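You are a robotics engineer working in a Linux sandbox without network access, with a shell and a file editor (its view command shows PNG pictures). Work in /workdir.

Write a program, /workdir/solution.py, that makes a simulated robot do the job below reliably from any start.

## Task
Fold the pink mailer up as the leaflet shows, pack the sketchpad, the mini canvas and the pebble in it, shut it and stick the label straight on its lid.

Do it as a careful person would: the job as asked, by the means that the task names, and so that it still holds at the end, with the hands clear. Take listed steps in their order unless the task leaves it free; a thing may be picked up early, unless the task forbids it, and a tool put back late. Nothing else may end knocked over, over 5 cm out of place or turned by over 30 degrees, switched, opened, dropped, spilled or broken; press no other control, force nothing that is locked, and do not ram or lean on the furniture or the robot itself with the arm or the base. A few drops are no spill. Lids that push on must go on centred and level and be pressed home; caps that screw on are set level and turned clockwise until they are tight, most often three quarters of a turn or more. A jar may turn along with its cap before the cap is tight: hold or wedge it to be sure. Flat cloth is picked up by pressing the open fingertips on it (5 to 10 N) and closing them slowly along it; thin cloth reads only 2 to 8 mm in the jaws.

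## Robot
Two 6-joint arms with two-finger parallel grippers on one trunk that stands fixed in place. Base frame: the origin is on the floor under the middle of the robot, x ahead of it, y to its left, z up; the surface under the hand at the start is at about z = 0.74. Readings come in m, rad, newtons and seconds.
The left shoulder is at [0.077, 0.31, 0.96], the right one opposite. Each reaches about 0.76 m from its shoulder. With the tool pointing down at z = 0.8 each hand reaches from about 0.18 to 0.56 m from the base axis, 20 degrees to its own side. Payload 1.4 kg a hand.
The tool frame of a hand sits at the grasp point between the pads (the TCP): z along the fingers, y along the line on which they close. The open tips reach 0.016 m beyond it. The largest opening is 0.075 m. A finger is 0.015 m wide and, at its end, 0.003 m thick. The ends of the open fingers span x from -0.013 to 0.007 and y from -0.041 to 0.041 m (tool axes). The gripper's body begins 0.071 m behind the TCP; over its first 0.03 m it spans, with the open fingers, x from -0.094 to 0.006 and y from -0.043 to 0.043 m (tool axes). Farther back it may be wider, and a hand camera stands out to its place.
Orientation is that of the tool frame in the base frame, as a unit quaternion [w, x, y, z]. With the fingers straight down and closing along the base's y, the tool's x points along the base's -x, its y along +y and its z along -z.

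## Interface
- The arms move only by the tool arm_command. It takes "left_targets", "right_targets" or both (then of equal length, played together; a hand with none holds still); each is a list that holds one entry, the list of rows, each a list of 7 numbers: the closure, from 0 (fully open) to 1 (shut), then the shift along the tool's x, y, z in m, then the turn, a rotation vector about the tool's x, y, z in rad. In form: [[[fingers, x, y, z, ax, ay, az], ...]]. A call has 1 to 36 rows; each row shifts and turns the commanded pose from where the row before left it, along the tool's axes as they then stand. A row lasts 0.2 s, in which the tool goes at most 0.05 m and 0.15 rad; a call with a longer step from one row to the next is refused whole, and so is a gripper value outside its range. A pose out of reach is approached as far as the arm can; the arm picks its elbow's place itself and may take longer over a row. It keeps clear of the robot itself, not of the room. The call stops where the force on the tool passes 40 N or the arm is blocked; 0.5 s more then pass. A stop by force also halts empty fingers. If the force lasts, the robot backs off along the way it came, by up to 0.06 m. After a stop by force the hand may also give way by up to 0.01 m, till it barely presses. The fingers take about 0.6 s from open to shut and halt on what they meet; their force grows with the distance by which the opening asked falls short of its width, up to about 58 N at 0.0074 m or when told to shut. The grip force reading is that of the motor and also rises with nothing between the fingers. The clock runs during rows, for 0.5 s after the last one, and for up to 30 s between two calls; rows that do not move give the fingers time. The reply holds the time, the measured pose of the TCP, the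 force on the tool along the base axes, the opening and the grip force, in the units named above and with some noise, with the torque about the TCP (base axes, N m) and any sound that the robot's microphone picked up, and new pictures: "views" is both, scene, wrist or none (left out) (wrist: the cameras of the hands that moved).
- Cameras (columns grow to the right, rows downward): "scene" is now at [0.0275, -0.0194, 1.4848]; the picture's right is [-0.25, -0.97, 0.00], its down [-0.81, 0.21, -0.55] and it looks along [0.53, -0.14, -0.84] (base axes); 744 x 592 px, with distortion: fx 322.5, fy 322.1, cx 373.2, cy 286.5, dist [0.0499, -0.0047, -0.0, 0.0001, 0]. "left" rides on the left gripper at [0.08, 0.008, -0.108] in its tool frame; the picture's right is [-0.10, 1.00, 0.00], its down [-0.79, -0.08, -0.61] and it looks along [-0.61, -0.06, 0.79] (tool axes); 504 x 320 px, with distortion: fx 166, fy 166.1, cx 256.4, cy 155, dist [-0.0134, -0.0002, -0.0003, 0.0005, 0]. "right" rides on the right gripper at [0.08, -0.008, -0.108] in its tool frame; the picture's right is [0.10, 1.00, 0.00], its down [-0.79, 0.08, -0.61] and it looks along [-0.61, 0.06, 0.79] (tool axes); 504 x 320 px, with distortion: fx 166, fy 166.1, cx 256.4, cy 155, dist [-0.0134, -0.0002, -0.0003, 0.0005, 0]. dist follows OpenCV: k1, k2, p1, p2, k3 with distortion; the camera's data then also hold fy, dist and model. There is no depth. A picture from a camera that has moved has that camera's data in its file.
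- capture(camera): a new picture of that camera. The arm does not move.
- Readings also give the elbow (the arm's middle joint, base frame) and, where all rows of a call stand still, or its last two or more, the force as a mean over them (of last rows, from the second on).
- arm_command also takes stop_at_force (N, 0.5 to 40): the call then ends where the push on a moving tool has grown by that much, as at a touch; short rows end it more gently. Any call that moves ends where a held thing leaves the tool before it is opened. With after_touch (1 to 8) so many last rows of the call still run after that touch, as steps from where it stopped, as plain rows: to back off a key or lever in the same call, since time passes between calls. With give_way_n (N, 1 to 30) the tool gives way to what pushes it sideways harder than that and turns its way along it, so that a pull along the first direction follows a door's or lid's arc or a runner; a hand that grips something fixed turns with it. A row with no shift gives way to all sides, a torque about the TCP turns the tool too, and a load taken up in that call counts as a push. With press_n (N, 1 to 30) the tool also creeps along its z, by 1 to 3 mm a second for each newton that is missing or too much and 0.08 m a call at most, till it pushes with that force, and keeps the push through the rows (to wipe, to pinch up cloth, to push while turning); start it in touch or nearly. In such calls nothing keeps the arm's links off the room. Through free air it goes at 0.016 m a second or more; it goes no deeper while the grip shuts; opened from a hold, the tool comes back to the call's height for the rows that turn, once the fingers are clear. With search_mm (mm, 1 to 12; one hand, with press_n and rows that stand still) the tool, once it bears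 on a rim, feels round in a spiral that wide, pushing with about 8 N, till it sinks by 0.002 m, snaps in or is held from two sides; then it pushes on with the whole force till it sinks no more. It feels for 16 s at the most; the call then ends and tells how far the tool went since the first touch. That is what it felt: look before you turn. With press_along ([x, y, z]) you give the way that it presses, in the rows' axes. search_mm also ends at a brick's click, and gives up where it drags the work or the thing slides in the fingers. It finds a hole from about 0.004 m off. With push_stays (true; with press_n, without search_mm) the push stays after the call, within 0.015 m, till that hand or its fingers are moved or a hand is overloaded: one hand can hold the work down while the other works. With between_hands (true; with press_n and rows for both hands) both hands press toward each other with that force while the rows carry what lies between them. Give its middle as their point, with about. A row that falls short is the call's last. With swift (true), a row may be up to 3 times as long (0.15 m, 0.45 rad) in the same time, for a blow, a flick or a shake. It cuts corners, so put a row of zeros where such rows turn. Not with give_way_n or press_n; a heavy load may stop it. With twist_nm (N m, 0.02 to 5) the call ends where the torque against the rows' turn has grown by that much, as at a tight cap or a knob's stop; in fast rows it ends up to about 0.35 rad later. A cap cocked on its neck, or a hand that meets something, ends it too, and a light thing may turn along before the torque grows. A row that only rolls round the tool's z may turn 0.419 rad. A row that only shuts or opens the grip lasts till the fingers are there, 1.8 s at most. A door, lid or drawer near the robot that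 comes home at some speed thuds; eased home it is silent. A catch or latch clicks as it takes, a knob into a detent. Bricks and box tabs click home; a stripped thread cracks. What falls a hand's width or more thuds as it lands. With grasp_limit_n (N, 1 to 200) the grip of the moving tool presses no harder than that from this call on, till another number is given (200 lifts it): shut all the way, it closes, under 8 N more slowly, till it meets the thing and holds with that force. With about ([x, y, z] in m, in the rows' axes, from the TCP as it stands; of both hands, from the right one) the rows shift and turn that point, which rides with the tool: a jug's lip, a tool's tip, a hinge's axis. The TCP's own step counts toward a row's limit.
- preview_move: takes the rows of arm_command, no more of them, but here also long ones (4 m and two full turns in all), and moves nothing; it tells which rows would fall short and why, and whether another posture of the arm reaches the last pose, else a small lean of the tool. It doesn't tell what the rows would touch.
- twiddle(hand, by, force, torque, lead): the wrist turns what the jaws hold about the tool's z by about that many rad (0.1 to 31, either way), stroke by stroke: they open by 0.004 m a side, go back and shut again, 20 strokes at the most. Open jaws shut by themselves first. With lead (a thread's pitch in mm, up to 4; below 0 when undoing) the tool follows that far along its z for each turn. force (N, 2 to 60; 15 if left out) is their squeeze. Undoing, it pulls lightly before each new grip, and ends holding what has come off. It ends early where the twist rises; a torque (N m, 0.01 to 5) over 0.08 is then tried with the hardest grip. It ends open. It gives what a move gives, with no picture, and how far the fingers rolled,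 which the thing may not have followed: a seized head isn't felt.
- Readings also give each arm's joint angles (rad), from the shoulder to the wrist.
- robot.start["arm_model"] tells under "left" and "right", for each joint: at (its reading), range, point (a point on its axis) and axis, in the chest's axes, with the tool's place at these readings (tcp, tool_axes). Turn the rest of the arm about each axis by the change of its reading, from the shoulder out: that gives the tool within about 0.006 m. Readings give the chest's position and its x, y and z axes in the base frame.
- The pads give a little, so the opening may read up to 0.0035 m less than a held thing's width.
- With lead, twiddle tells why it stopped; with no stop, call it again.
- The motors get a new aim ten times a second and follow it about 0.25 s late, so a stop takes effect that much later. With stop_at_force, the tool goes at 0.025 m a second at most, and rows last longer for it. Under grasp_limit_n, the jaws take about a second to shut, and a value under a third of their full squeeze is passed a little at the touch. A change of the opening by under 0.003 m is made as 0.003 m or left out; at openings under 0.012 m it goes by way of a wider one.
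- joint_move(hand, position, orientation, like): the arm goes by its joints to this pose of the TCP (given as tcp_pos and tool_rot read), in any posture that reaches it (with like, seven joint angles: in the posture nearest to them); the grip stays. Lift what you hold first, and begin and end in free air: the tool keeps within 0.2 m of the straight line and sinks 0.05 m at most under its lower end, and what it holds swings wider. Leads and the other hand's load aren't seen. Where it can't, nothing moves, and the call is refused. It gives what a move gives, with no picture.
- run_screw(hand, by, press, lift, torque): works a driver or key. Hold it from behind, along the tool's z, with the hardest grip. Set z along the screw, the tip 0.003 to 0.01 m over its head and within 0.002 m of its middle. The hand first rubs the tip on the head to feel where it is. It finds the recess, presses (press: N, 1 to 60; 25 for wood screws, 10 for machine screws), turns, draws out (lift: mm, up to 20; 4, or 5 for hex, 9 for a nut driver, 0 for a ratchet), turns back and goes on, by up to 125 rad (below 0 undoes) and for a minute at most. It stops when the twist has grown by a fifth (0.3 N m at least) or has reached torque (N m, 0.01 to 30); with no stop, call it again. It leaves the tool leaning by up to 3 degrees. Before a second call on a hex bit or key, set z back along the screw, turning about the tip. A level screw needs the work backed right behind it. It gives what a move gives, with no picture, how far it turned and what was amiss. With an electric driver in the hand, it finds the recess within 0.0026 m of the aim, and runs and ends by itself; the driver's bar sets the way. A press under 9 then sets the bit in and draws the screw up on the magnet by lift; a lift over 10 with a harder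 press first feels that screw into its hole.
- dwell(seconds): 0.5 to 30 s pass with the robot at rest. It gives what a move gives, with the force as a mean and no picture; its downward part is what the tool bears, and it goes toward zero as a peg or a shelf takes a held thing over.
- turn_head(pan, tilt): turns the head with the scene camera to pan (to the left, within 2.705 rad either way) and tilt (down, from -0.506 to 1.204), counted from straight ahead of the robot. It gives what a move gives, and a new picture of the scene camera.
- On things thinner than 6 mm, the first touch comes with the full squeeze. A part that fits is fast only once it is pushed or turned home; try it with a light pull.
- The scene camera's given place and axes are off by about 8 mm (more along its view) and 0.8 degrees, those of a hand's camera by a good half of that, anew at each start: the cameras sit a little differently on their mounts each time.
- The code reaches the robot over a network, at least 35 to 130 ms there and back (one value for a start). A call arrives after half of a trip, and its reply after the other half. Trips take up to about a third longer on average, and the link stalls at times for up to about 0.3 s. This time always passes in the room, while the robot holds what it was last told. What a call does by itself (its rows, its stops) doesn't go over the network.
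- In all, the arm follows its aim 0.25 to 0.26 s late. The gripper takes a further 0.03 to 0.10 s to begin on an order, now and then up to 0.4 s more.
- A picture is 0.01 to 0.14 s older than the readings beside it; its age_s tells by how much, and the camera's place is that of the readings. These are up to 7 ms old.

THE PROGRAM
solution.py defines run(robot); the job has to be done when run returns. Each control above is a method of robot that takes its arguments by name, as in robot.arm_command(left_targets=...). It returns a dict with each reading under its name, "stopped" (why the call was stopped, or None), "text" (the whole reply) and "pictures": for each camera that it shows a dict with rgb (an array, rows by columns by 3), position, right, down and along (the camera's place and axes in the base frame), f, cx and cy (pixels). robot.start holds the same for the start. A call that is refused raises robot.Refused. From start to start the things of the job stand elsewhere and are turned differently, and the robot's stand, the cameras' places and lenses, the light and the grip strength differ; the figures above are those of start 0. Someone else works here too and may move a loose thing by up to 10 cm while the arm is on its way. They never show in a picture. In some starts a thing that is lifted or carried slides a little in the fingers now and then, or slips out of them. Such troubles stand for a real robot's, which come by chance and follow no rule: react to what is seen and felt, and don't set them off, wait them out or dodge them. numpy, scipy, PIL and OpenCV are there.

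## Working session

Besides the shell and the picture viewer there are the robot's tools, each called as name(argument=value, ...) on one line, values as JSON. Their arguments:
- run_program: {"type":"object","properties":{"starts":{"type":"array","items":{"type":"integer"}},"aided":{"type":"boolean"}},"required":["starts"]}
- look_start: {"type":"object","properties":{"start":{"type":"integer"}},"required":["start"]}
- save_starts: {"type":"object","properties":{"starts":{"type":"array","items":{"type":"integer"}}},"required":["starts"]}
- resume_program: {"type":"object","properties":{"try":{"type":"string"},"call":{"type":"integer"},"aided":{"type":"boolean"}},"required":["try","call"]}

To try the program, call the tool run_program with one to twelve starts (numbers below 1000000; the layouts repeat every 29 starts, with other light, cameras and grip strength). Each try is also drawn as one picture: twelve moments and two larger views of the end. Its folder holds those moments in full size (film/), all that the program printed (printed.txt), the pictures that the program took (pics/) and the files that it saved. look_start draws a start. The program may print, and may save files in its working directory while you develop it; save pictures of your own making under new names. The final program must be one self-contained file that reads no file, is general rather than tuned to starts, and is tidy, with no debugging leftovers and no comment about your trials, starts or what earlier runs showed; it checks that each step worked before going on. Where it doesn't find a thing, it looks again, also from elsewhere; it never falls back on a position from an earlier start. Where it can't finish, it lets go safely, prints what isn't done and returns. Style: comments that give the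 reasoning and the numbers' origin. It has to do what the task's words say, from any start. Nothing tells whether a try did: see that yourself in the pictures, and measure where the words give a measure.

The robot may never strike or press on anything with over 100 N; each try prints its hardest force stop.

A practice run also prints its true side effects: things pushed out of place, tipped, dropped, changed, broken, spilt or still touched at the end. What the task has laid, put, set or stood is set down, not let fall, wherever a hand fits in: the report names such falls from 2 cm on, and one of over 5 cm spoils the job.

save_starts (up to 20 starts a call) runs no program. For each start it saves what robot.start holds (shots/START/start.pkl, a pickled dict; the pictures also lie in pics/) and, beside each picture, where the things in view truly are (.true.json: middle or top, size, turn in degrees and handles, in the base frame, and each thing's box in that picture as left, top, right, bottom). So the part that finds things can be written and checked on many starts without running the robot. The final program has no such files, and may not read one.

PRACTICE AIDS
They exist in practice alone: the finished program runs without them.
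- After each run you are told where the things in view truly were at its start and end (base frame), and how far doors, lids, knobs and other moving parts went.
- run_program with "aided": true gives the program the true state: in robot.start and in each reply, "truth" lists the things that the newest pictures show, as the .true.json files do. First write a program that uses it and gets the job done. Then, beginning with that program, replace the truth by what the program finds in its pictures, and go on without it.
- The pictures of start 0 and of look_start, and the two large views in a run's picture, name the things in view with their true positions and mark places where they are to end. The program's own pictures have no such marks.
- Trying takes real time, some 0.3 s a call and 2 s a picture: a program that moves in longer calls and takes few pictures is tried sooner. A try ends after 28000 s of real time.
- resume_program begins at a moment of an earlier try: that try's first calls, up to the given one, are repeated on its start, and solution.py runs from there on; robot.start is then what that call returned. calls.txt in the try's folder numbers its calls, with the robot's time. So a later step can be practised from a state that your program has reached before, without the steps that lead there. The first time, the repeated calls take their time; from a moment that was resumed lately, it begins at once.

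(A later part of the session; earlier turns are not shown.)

```bash
cd /workdir && ls && wc -l src/*.py && cat src/fold.py
```

```text
__pycache__
an1.py
an10.py
an11.py
an12.py
an13.py
an14.py
an15.py
an16.py
an17.py
an2.py
an3.py
an4.py
an5.py
an6.py
an7.py
an8.py
an9.py
avg.npy
cams.pkl
chart.png
coll.pkl
d.sh
dbg.py
dry
dry.py
dryall.sh
e.py
ed.py
errs.pkl
exp.py
exp_030.py
exp_051.py
f10.py
f11.py
f2.py
f3.py
f4.py
f5.py
f6.py
f7.py
f8.py
f9.py
feas.py
fits.pkl
gen_prev.py
lab.py
last.py
lg.sh
log.txt
look124.jpg
look128.jpg
look130.jpg
look131.jpg
look148.jpg
look167.jpg
look175.jpg
look178.jpg
look187.jpg
look189.jpg
look198.jpg
look200.jpg
look205.jpg
look216.jpg
look230.jpg
look235.jpg
look255.jpg
look264.jpg
look287.jpg
look419.jpg
look437.jpg
look551.jpg
look589.jpg
m1.png
m2.png
marks.pkl
mk.py
mkexp.py
mkset.py
montage.py
pics
prev.pkl
prev_data.py
rec.pkl
runs
shots
solution.py
src
src_050
src_064
src_067
src_068
src_072
src_077
src_079
src_080
src_082
src_086
src_087
start0
t1.py
t10.py
t11.py
t12.py
t13.py
t14.py
t15.py
t16.py
t17.py
t18.py
t19.py
t2.py
t20.py
t21.py
t22.py
t23.py
t3.py
t4.py
t5.py
t6.py
t7.py
t8.py
t9.py
topview.py
tr.sh
trace.pkl
vis.py
   253 src/desk.py
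   118 src/dev.py
   511 src/fold.py
   166 src/kin.py
   177 src/label.py
   108 src/main.py
   134 src/model.py
   496 src/motion.py
   166 src/pack.py
   207 src/place.py
   251 src/shut.py
   340 src/sight.py
  2927 total


# ------------------------------------------------------------------------------------------- creasing the flat blank
#
# Every crease springs back, so each flap is first bent well past the angle at which it is needed. Flat card offers
# nothing to grip: a hand stands astride the crease, one fingertip pressing the panel beside it and the other on the
# table beyond the flap, closes till it holds the flap by its edge, and rolls over the first fingertip.

EAR_LENGTH, INNER_LENGTH = .0557, .062


def astride(G, s, X, Y, pitch):
    """Makes waypoints for a hand astride the crease at (s X, Y): the inner fingertip u beyond it, the hand leaning inwards.

    The push acts at the inner fingertip, or with share 0 between the two.
    """
    def W(u, lean, gap, up=0, force=0, share=1, **pace):
        # A leaning finger touches with a corner, which lifts the middle of its end.
        Z = CARD + .003 * sin(max(lean, 0)) + .008 * abs(sin(pitch)) * cos(lean) + up
        w = way(G.box.frame, [s * (X + u), Y, Z], FRONT, (-s * lean, pitch), (-s, 0, 0), gap, push=downward(force), **pace)
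        across = np.array([0, (share - 1) * w.at[1], 0])
        w.tip, w.at = w.tip @ pose(p=across), w.at + across
        return w

    G.need(G.desk.margin(apply(G.box.frame, [s * (X + .07), Y, 0])), .008, .025, "the table's edge")
    return W


def unhand(G, arm, W, lean):
    G.move(arm, W(-.004, lean - 5, OPEN, force=10), W(-.004, 15, OPEN, force=4), W(-.009, 0, OPEN, .008))


def first_stroke(G, arm, W, size, lean):
    """Lifts a flat flap. The jaws close by position, since friction at the pressed tips would stall a light grip."""
    u = (size - OPEN) / 2 - .001
    G.move(arm, W(u, -4, OPEN, .015), W(u, -4, OPEN, speed=.04), W(u, -4, OPEN, force=16, share=0),
           W(-.004, -4, size + .004, force=18, share=.4, grip=size - .001, speed=.03, wait=2), squeeze=HARD)
    G.move(arm, W(-.003, -3, size + .002, force=20, grip=0, wait=2), squeeze=10)
    held = size if G.rehearsing else arm.opening
    G.move(arm, W(-.003, 8, held, force=20, grip=0, turn=.25), W(-.003, lean, held - .004, force=15, grip=0, turn=.5))
    unhand(G, arm, W, lean)


def lift_flap(G, arm, s, pitch):
    """Bends an inner side wall up a little, so that a finger can get under the side flap later."""
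    # Between ears that stand, the gripper's body only fits if the fingers are near the front.
    W = astride(G, s, .1631, -.035 * (max(G.box.angle[ear(t, s)] for t in WALL) > 30), pitch)
    G.jump(arm, W(-.007, 0, OPEN, .075, wait=1))
    look(G, arm, loose={('inner', s): 3})
    G.box.expect({('inner', s): 6}, {('inner', s): 18})
    first_stroke(G, arm, W, INNER_LENGTH, 47)
    G.move(arm, W(-.009, 0, OPEN, .075, wait=1))
    check(G, arm, .006)


def raise_ear(G, arm, s, t, pitch):
    """Strokes an ear up till it slides between the pads, and then presses it down on its wall.

    Only that leaves it upright. An ear that leans out would come down on the side flap and press its set out.
    """
    name, W = ear(t, s), astride(G, s, .09, t * .085, pitch)

    def over(angle, force, share):
        # The inner fingertip stays on the wall beyond the ear's end, while the outer one pushes the ear 40 mm up.
        u, Z = polar(.04, angle) + polar(.002, angle - 90) + (.059, -CARD / 2)
        return W(-.059, math.degrees(math.atan2(Z, u)), math.hypot(u, Z), force=force, share=share, speed=.08, turn=.45)

    G.jump(arm, W(-.009, 0, OPEN, .075, wait=1))
    look(G, arm, loose={name: 5})
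    start = G.box.angle[name]
    G.box.expect({name: 8}, {name: 88}, {name: 70}, {name: 45}, {name: 25})
    if start < 10:
        first_stroke(G, arm, W, EAR_LENGTH, 58)
    elif start < 62:
        G.move(arm, W(-.009, 0, OPEN, .012))
    for stroke in range(0 if start >= 62 else 1 if G.rehearsing else 4):
        G.move(arm, W(-.009, 0, OPEN, speed=.04), W(-.009, 0, OPEN, force=20),
               W(-.009, 0, .008 if stroke else .056, force=20, grip=0, speed=.03, wait=3), squeeze=9)
        held = .045 if G.rehearsing else arm.opening
        G.move(arm, W(-.009, 0, held, force=20, grip=0), W(-.006 if held > .02 else -.01, 58, max(CARD, held - .006), force=16, grip=0, turn=.55))
        by_its_faces = arm.opening < .01
        unhand(G, arm, W, 58)
        if by_its_faces:
            break
    G.move(arm, W(-.045, 0, OPEN, .012), W(-.059, 8, OPEN, .008), W(-.059, 8, OPEN, speed=.04), W(-.059, 14, OPEN, force=12),
           *[over(angle, 14 + 5 * u, .5 * u) for u, angle in zip(np.linspace(0, 1, 6), np.linspace(92, 170, 6))], squeeze=HARD)
    G.say('flat', arm)  #dev
    G.move(arm, over(150, 12, .2), over(120, 10, 0), W(-.059, 22, OPEN, force=6), W(-.059, 12, OPEN), W(-.048, 0, OPEN, .02),
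           W(-.045, 0, OPEN, .075, wait=1))
    check(G, arm, .008)


def flat_jobs(box):
    """What is left to do on the flat blank: (step, its arguments after the arm), the side flaps first."""
    if max(box.angle['front'], box.angle['back']) > 12:
        return []
    flaps = [(lift_flap, (s,)) for s in (1, -1) if box.angle['inner', s] < 11 and not hooked(box, s)]
    return flaps + [(raise_ear, (s, t)) for s in (1, -1) for t in (1, -1) if box.angle[ear(t, s)] < 79]


def flat_job(G, step, where):
    G.do(step, [(arm, *where, pitch) for arm in G.arms[::-1] for pitch in PITCHES])


def crease_blank(G):
    """Does one of these jobs: where the blank lies, if there is room for it, or else after moving the blank."""
    jobs = flat_jobs(G.box)
    for job in jobs:
        if G.ease_of(flat_job, *job, floor=.6):
            return flat_job(G, *job)
    if max(G.box.angle[ear(t, s)] for t in WALL for s in WALL) > 55:
        return arrange(G, (.41, -.22, -90), lambda G: flat_job(G, *jobs[0]))
    G.do(flat_job, [job for job in jobs if job[0] is raise_ear])


# ------------------------------------------------------------------------------------------------------ the side flaps

def creased(box, s):
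    return box.angle['top', s] > 28


def hooked(box, s):
    return box.angle['outer', s] > 32 or box.angle['top', s] + box.angle['inner', s] > 42


def on_outer(outer, r=.0632, off=0):
    """The point r up an outer wall that is raised by so many degrees, and off it outwards, in the terms of at_side."""
    return [0, CARD / 2] + r * np.array([-cos(outer), sin(outer)]) - off * np.array([sin(outer), cos(outer)])


def hold_base(G, arm, X, Y, lean):
    def W(up, **pace):
        return way(G.box.frame, [X, Y, .004 + up], FRONT, lean, gap=0, **pace)

    G.jump(arm, W(.09))
    G.move(arm, W(.012, speed=.1), W(0, speed=.04), W(0, push=downward(16)))
    arm.let_go = lambda: G.move(arm, W(.005), W(.09))


def hook_flap(G, arm, s, pitch):
    """Gets a finger under the side flap's lifted edge and swings the flap up past upright; it then rests at 44 degrees."""
    def W(u, Z, lean, **pace):
        return way(G.box.frame, [s * (.0931 + u), 0, Z + .008 * abs(sin(pitch))], FRONT, (s * lean, pitch), (s, 0, 0), .035, **pace)

    G.jump(arm, W(.15, .075, 40, wait=1))
    look(G, arm, loose={('inner', s): 4, ('outer', s): 3})
    G.box.expect({('outer', s): 7, ('inner', s): 4}, {('outer', s): 43}, {('outer', s): 22})
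    arc = [W(*polar(.108, a) + (0, CARD / 2), 40 - a / 8, push=(-2 * s * sin(a), 0, 2 * cos(a)), speed=.1) for a in range(12, 109, 12)]
    G.move(arm, W(.15, .015, 40), W(.145, .008, 40, speed=.05), W(.11, .008, 40, speed=.06), *arc,
           W(.02, .115, 25, speed=.1), W(.06, .13, 30), W(.11, .14, 35, wait=1))
    check(G, arm)


def crease_top(G, arm, s, pitch, lean):
    """Breaks the crease at the top of an outer wall. It is the stiffer of the two there and would stay straight in the roll.

    The jaws slide down over the inner wall and grip right up to that crease, so that a turn of the hand bends it alone.
    """
    W, flap = at_side(G.box, s, -.03, pitch), (('outer', s), ('top', s), ('inner', s))

    def V(outer, slope, gap, out=0, force=0, **pace):
        middle, across = on_outer(outer) + out * np.array([-cos(slope), sin(slope)]), polar(gap / 2, 90 - slope)
        return W(middle + across, middle - across, force, share=.5, **pace)

    def lie_of_flap():
        outer, top, inner = (G.box.angle[name] for name in flap)
        return outer, outer + max(20, top + inner) - 8

    G.jump(arm, V(*lie_of_flap(), .045, .09, wait=1))
    look(G, arm, loose={flap[0]: 4, flap[2]: 4})
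    outer, slope = lie_of_flap()
    G.box.expect(dict(zip(flap, (8, 6, 6))), *[dict(zip(flap, angles)) for angles in ((22, 47, 15), (9, 50, 12), (18, 8, 48), (10, 5, 30))])
    G.move(arm, V(outer, slope - 2, .045, .04), V(outer, slope - 4, .036, .012, speed=.08, wait=1))
    G.move(arm, G.trimmed(arm, V(outer, slope - 6, .036, -.0025, speed=.04)))
    G.clasp(arm, 0, 30)
    G.move(arm, *[V(outer + u * (12 - outer), slope - 6 + u * (96 + lean - slope), CARD, -.0025 * (1 - u), 5 * u, grip=0, turn=.5)
                  for u in (.25, .5, .75, 1)])
    G.say('bend', arm)  #dev
    G.move(arm, V(24, 108, CARD, force=3, grip=0), V(24, 92, CARD, grip=0, turn=.5), V(24, 92, .035), V(24, 80, .04, .1, wait=1),
           squeeze=HARD)
    check(G, arm, .008)


def hook_left(G):
    G.do(hold_base, [(G.right, X, 0, (lean, pitch)) for X, lean in ((.04, 15), (.065, 30)) for pitch in PITCHES[:4]])
    G.do(hook_flap, [(G.left, -1, pitch) for pitch in PITCHES])
    G.release(G.right)


def crease_side(G, s, arms):
    G.do(crease_top, [(arm, s, pitch, lean) for arm in arms for lean in (32, 26) for pitch in (-8, -15, -22, -30)])


# ------------------------------------------------------------------------------------------- the front and back walls

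def raise_wall(G, arm, s, t, first, last, keep):
    """Bends a wall up by its ear in strokes, in each of which the hand's pitch goes from first to last.

    With keep, the hand stays on the ear with the wall upright; else the wall is left resting at about 45 degrees.
    """
    box, name, W = G.box, WALL[t], functools.partial(on_ear, G.box, s, t)
    loose = {name: 6, ear(t, s): 6}

    def V(angle, *height_and_jaws, **pace):
        return W(angle, first - t * (angle - start), *height_and_jaws, **pace)

    G.jump(arm, W(box.angle[name], -5, .06, True, wait=1))
    look(G, arm, loose=loose)
    G.move(arm, W(box.angle[name], first / 2, .035, True))
    for stroke in range(5):
        start = box.angle[name]
        bend = min(98, start + abs(last - first))
        # The card lags the hand by some 4 degrees, and the lid's weight takes 4 from where the back wall rests.
        rest = max(start, rest_after(bend - 4) - 4 * (t > 0))
        box.expect(loose, {name: rest})
        G.move(arm, V(start, 0, True, speed=.08), V(start, wait=1))
        confirm_grip(G, arm, 'the ear')
        final = keep and bend > 88
        if final:
            # The other hand has kept the blank from rocking between the strokes, and has to be gone before this one.
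            G.release(G.other(arm))
            G.park(G.other(arm))
        G.move(arm, *[V(a, push=downward(6), turn=.5) for a in np.linspace(start, bend, 5)[1:]])
        G.say('stroke', arm)  #dev
        if final:
            G.need(bend, 85, 96, 'the strokes are too short')
            box.bend({name: bend - 6})
            arm.let_go = lambda: G.move(arm, V(bend - 4), V(bend - 4, 0, True), V(bend - 4, .05, True), W(90, -25, .1, True))
            return
        G.move(arm, *[V(a, push=downward(3)) for a in np.linspace(bend, rest + 2, 3)[1:]], V(rest), V(rest, 0, True))
        box.bend({name: rest})
        if not keep and (rest > 40 or stroke == 3):
            G.need(rest, 25, 40, 'the strokes are too short')
            G.move(arm, V(rest, .03, True), W(rest, -5, .06, True, wait=1))
            return check(G, arm, .006)
        sight(G, arm, loose=loose)
    raise Trouble('the back wall does not come upright')


def rock_down(G, arm, first):
    """Brings a blank that has rocked back onto its lid down on its base again, and keeps it there by a back ear."""
    box = G.box
    start, end = box.angle['back'] - box.angle['base'], box.angle['back']

    def W(wall, *height_and_jaws, **pace):
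        return on_ear(box, arm.s, 1, wall, first - (wall - start), *height_and_jaws, **pace)

    G.jump(arm, W(start, .07, True, wait=1))
    look(G, arm, .006, {'base': 4, 'back': 4, ear(1, arm.s): 6})
    G.move(arm, W(start, .035, True), W(start, 0, True, speed=.08), W(start, wait=1))
    confirm_grip(G, arm, 'the ear')
    G.move(arm, *[W(wall, push=downward(6), turn=.5) for wall in np.linspace(start, end + 4, 4)[1:]])
    box.bend({'base': 0})
    arm.let_go = lambda: G.move(arm, W(end), W(end, 0, True), W(end, .05, True))


def hold_ear(G, arm, s, pitch):
    """Takes the upright back wall over by its other ear."""
    def W(wall, *height_and_jaws, inwards=0, **pace):
        w = on_ear(G.box, s, 1, wall, pitch + 90 - wall, *height_and_jaws, **pace)
        w.tip[:3, 3] -= s * inwards * G.box.frame[:3, 0]
        return w

    # A side flap that has been rolled in vain hangs over the ears, and the outer finger pushes it aside from within.
    overhang = G.box.angle['outer', s] > 38
    G.jump(arm, W(90, .07 + .025 * overhang, True, inwards=.045 * overhang, wait=1))
    # An ear that leans out may have pressed the side flap down.
    look(G, arm, .006, {'front': 3, 'back': 4, ear(1, s): 5, ('outer', s): 5, 'lid': 3}, [{}, {('outer', s): 5}])
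    wall = G.box.angle['back']
    G.move(arm, W(wall, .034, True, inwards=.045 * overhang), W(wall, .034, True, speed=.06), W(wall, 0, True, speed=.08), W(wall, wait=1))
    confirm_grip(G, arm, 'the ear')
    G.move(arm, W(95, push=downward(10)))
    G.box.bend({'back': 89, ('outer', s): min(G.box.angle['outer', s], 28)})
    arm.let_go = lambda: G.move(arm, W(91), W(91, 0, True), W(91, .09, True))


def capture(G, arm, s, tilt):
    """Holds both walls upright with one hand, its fingertips on the top edges of the two ears of one side.

    One fingertip presses squarely on the front ear's edge, which lets it drag the front wall up to its stop. The other one
    then lands on the back ear. An ear's edge is level for 32 mm from its wall, and each tip keeps to the middle of that.
    """
    box, gap = G.box, .067

    def edge(t, wall):
        out = .022 * cos(box.angle[ear(t, s)]) * np.interp(wall, (70, 92), (1, .4))
        return np.r_[s * (.0905 + out), on_wall(t, wall, .022, .061)]

    def W(a, b, wall=92, **pace):
        # The hand leans away from the other one at first, but not at the end, where its wrist would ride up on the lid.
        return pair(box.frame, a, b, (s, 0, 0), (s * np.interp(wall, (45, 80), (12, tilt)), 0), **pace)

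    def V(wall, off=0, force=0, up=0, **pace):
        normal, along = np.r_[0, polar(1, 180 - wall)], np.r_[0, polar(1, 90 - wall)]
        p = edge(-1, wall) + off * normal + up * UP
        return W(p, p + np.r_[0, polar(gap, 6)], wall, push=.04 * max(0, wall - start) * along - force * normal, **pace)

    start = box.angle['front']
    G.jump(arm, V(start, .012, up=.03, wait=1))
    look(G, arm, loose={'front': 4, 'back': 3, ear(-1, s): 4, ear(1, s): 4, ('outer', -s): 6})
    start = box.angle['front']
    G.move(arm, V(start, .012, speed=.08, wait=1))
    G.move(arm, G.trimmed(arm, V(start, speed=.04)), V(start + 3, force=4, speed=.03), V(start + 15, force=8, speed=.05),
           *[V(wall, force=9, speed=.06) for wall in np.linspace(start + 15, 94, 4)[1:]])
    G.say('one', arm)  #dev
    # A finger that has missed the edge sinks by as much as it was to push, or is held back by the wall.
    if not G.rehearsing and (arm.lag[2] < -.006 or length(arm.lag) > .016) and not FAKE:
        raise Trouble('the finger has slipped off the front ear')
    a, across = edge(-1, 92), np.array([0, 1, 0])
    G.move(arm, W(a, a + gap * across, share=.2, push=(0, 2, -14), turn=.3), W(a, a + gap * across, share=.5, push=(0, .5, -20), wait=1),
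           # At their stops the walls lean in by 2 degrees, and would catch the inner wall on their top edges.
           W(a - .004 * across, a + gap * across, share=.53, push=(0, -1.2, -20), wait=1))
    G.say('two', arm)  #dev
    box.bend({'front': 89, 'back': 90})
    box.expect({}, {}, {('outer', -s): 42}, {'back': 46}, {'front': 45})
    arm.let_go = lambda: withdraw(G, arm, OPEN, .08)


def draw_walls_in(G, arm):
    """The hand that holds both walls closes by 3 mm, which brings the back wall up by 3 degrees."""
    w = arm.aim
    G.move(arm, Way(pose(p=-.0015 * G.box.frame[:3, 1]) @ w.tip, w.at, w.grip - .0032, w.push, wait=2))


def note_click(G, s):
    box = G.box
    if 'click' in G.heard and s not in box.locked:
        box.locked = (*box.locked, s)
        box.bend({**dict.fromkeys((('outer', s), ('top', s), ('inner', s), ear(-1, s), ear(1, s)), 90), 'front': 88, 'back': 88, 'lid': 0})
        box.expect({'front': 3, 'back': 3, 'lid': 3})
    return s in box.locked


def roll_side(G, arm, s, *posture):
    G.heard = ''
    try:
        roll_over(G, arm, s, *posture)
    finally:
        note_click(G, s)


def roll_over(G, arm, s, pitch, lean, low_lean):
    """Raises an outer wall, rolls the inner one over the ears, and pushes it down till its tabs click into the base."""
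    box, W, holder = G.box, at_side(G.box, s, -.015, pitch), G.other(arm)
    flap = ('outer', s), ('top', s), ('inner', s)

    def inner_tip(p, gap, lean, *push, **pace):
        return W(p, p - polar(gap, lean), *push, **pace)

    def outer_tip(q, gap, lean, *push, **pace):
        return W(q + polar(gap, lean), q, *push, **pace)

    def under(outer, off=0, force=0, **pace):
        # While the wall is flatter than the fingers, their side lifts its upper edge; later their tips push on its face.
        tilt = np.interp(outer, (30, 100), (low_lean, 25))
        normal, reach = min(tilt, 90 - outer), np.interp(outer, (40, 80), (low_lean / 1800, .014))
        inwards, Z = on_outer(outer) + polar(reach, normal - 90) - polar(np.interp(outer, (40, 60), (.008, .004)) + off, normal)
        return inner_tip((inwards, max(Z, .006)), .001, tilt, force, outer - 90, grip=0, **pace)

    def across(Z, gap, force=0, lean=0, inwards=.0034, **pace):
        return outer_tip((inwards, Z) - polar(gap / 2, lean), gap, lean, force, share=.5, **pace)

    def on_ridge(Z, force=0, **pace):
        return across(Z, .003, force, 6, .0075, **pace)

    def level():
        return .016 if G.rehearsing else apply(arm.tcp, TIP)[2] - TABLE

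    def hear_click():
        if note_click(G, s):
            G.release(holder)
            G.park(holder)

    G.jump(arm, inner_tip((-.08, .085), .04, lean - 6, wait=1))
    look(G, arm, .004, {'front': 5, 'back': 7, 'lid': 2, flap[0]: 6, flap[1]: 4, flap[2]: 6}, box.guesses)
    if min(box.angle['front'], box.angle['back']) < 72:
        raise Trouble('the walls have fallen back')
    # The ear of a wall that leans out stands too high for the inner wall to reach its slots.
    if holder.let_go and not box.locked and box.angle['back'] < (88 if box.angle[flap[0]] > 38 else 84.5):
        draw_walls_in(G, holder)
    box.expect(dict.fromkeys(flap, 8), *[dict(zip(flap, angles)) for angles in ((49, 55, 58), (49, 56, 34), (90, 73, 106), (45, 50, 15))])
    start = box.angle[flap[0]]
    if start < 38:
        # The shut fingers lift the outer wall from below and bend it past upright, so that it comes to rest half up.
        G.move(arm, inner_tip((-.078, .045), .001, low_lean), under(start, .014, speed=.08), under(start, .004, speed=.04),
               *[under(outer, force=3, speed=.08) for outer in np.linspace(start, 102, 6)[1:]],
               under(70), under(45, .002), inner_tip((-.06, .05), .001, low_lean))
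    if rolled(box.angle, s):
        G.move(arm, across(.095, .034, lean=10), across(.05, .034, lean=3), across(.018, .034, lean=3, speed=.08, wait=1))
    else:
        # One finger pushes the outer wall up and the other one the inner wall over; the hand turns upright and goes down.
        G.move(arm, inner_tip((-.043, .075), .044, lean - 2, wait=1), *[
            outer_tip(on_outer(outer, r, off), gap, tilt, *push, speed=.08) for outer, r, off, gap, tilt, *push in (
                (50, .056, .006, .044, lean - 2, 2, 20), (70, .052, .002, .044, 38, 4, 10), (90, .05, .0015, .038, 35, 5, 20),
                (90, .044, .002, .036, 14, 4, 60), (90, .03, .002, .036, 3, 5, 90))],
               outer_tip((-.002, .017), .034, 4, 5, speed=.06, wait=2))
    # The tabs rub over the base on their way to the slots. They only get there if the jaws shut low down and don't push.
    Z = level()
    G.move(arm, outer_tip((-.002, Z), .034, 3))
    if Z < .045:
        G.move(arm, across(Z - .002, SIDE_WALL, grip=0, wait=3), squeeze=HARD)
    G.say('shut', arm)  #dev
    upright = G.rehearsing or .005 < arm.opening < .0115 or FAKE
    for squeeze in (10, 6):
        if upright and 'click' not in G.heard:
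            # Jaws that are eased slide down, and their friction takes the inner wall along.
            Z = level()
            try:
                G.move(arm, across(Z, SIDE_WALL, grip=0), across(Z - .005, SIDE_WALL, 20, grip=0, wait=2), squeeze=squeeze)
            except Trouble:
                # As the tabs go in, the fingertips may land on the base and stop the call.
                if 'click' not in G.heard:
                    raise
    Z = level()
    G.move(arm, across(Z, SIDE_WALL, grip=arm.grip), across(Z, .022, wait=1))
    hear_click()
    G.move(arm, across(max(Z, .045), .022), across(.083, .022, lean=10), squeeze=HARD)
    if upright and s not in box.locked:
        # Tabs that have stopped on the slots' edges go in under a push on the wall's top.
        G.move(arm, on_ridge(.078, wait=1))
        G.move(arm, G.trimmed(arm, on_ridge(.069, speed=.04)), on_ridge(.067, 20, wait=2), on_ridge(.07), on_ridge(.09))
        G.heard += 'click' * (G.rehearsing or FAKE)
        hear_click()
    G.move(arm, outer_tip((-.025, .115), .04, 10, share=.5, wait=1))
    if sight(G, arm, .006, box.loose, box.guesses):
        box.expect({})


def press_ridge(G, arm, s, camera, lean):
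    def W(Z, force=0, **pace):
        return way(G.box.frame, [s * .0865, -.028, Z], (camera, 0, 0), lean, gap=0, push=downward(force), **pace)

    G.jump(arm, W(.135, wait=1))
    look(G, arm, .006, {'lid': 3})
    G.move(arm, W(.078, speed=.1, wait=1))
    G.move(arm, G.trimmed(arm, W(.069, speed=.04)), W(.067, 24, wait=2))
    G.say('ridge', arm)  #dev
    G.move(arm, W(.07), W(.12))


def press_home(G, s):
    """The tabs catch with the wall's top 10 degrees short of level. Only an upright hand has the 24 N for the rest of the way."""
    G.box.pressed = (*G.box.pressed, s)
    G.do(press_ridge, [(arm, s, camera, (s * lean, pitch)) for pitch in (-3, -12) for lean in (0, 10)
                       for arm in (G.arms[s > 0], G.arms[s < 0]) for camera in (-s, s)])


EAR_PITCHES = (-33, -38, -43, -27)
ROLL_LEANS = (44, 44), (36, 36), (36, 16)   # the last is for where the feeder stands close beside the flap


def raise_front(G):
    G.do(raise_wall, [(G.right, 1, -1, first, last, False) for first, last in ((-35, 25), (-30, 25), (-25, 25), (-20, 25), (-25, 18))])


def roll_left(G):
    G.do(roll_side, [(G.left, -1, pitch, *leans) for leans in ROLL_LEANS for pitch in (-25, -19, -31)])


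def raise_back(G):
    if G.box.angle['base'] > 6:
        G.do(rock_down, [(G.right, first) for first in (15, 5, 25)])
    G.do(hold_base, [(G.left, -.015, -.042, (-13, pitch)) for pitch in (-27, -33)])
    G.do(raise_wall, [(G.right, 1, 1, first, last, True) for first, last in ((25, -42), (25, -34), (18, -42), (32, -28))])


def close_left(G):
    """The walls only stay up once a side is locked, so the right hand keeps them up while the left one rolls its side."""
    G.do(hold_ear, [(G.left, -1, pitch) for pitch in EAR_PITCHES])
    G.do(capture, [(G.right, 1, tilt) for tilt in (3, 6)])
    for _ in range(4):
        roll_left(G)
        if G.box.locked:
            return
    raise Trouble('the left side has not clicked')


def lock_left(G):
    """With its lid upright the blank fits where it didn't, so where room is scarce it is slid on by the raised back wall."""
    def close_at(G, place):
        G.box.place = place
        G.box.bend({'back': 90, 'base': 0})
        weigh_place(G, G.box.frame)
        G.move(G.right, on_ear(G.box, 1, 1, 94, -38))
        G.right.let_go = lambda: None
        close_left(G)

    def raise_and_close(G):
        raise_back(G)
        for _ in range(3):
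            if remoteness(best, G.box.place) < .2 or G.ease_of(close_left, floor=enough + G.slack):
                break
            # The ear's crease is upright now, so the blank swings about it and may lag by 15 degrees.
            G.need(.2, 0, 1, 'the blank follows badly')
            slide(G, G.right, best)
            press(G, G.right, 6)
            look(G, G.right, .012, {'back': 3, ear(1, 1): 10, ('outer', 1): 4, ('outer', -1): 4})
        close_left(G)

    best = best_place(G, (.39, -.12, -130), close_at)
    enough = min(.1, G.ease_of(close_at, best) / 2)
    arrange(G, best, raise_and_close)


def lock_right(G):
    if not hooked(G.box, 1):
        G.do(hook_flap, [(G.right, 1, pitch) for pitch in (-16, -8, -24, 0)])
    if hooked(G.box, 1) and not creased(G.box, 1):
        crease_side(G, 1, [G.right])
    if creased(G.box, 1):
        G.do(roll_side, [(G.right, 1, pitch, *leans) for leans in ROLL_LEANS for pitch in (-22, -30, -15)])
```

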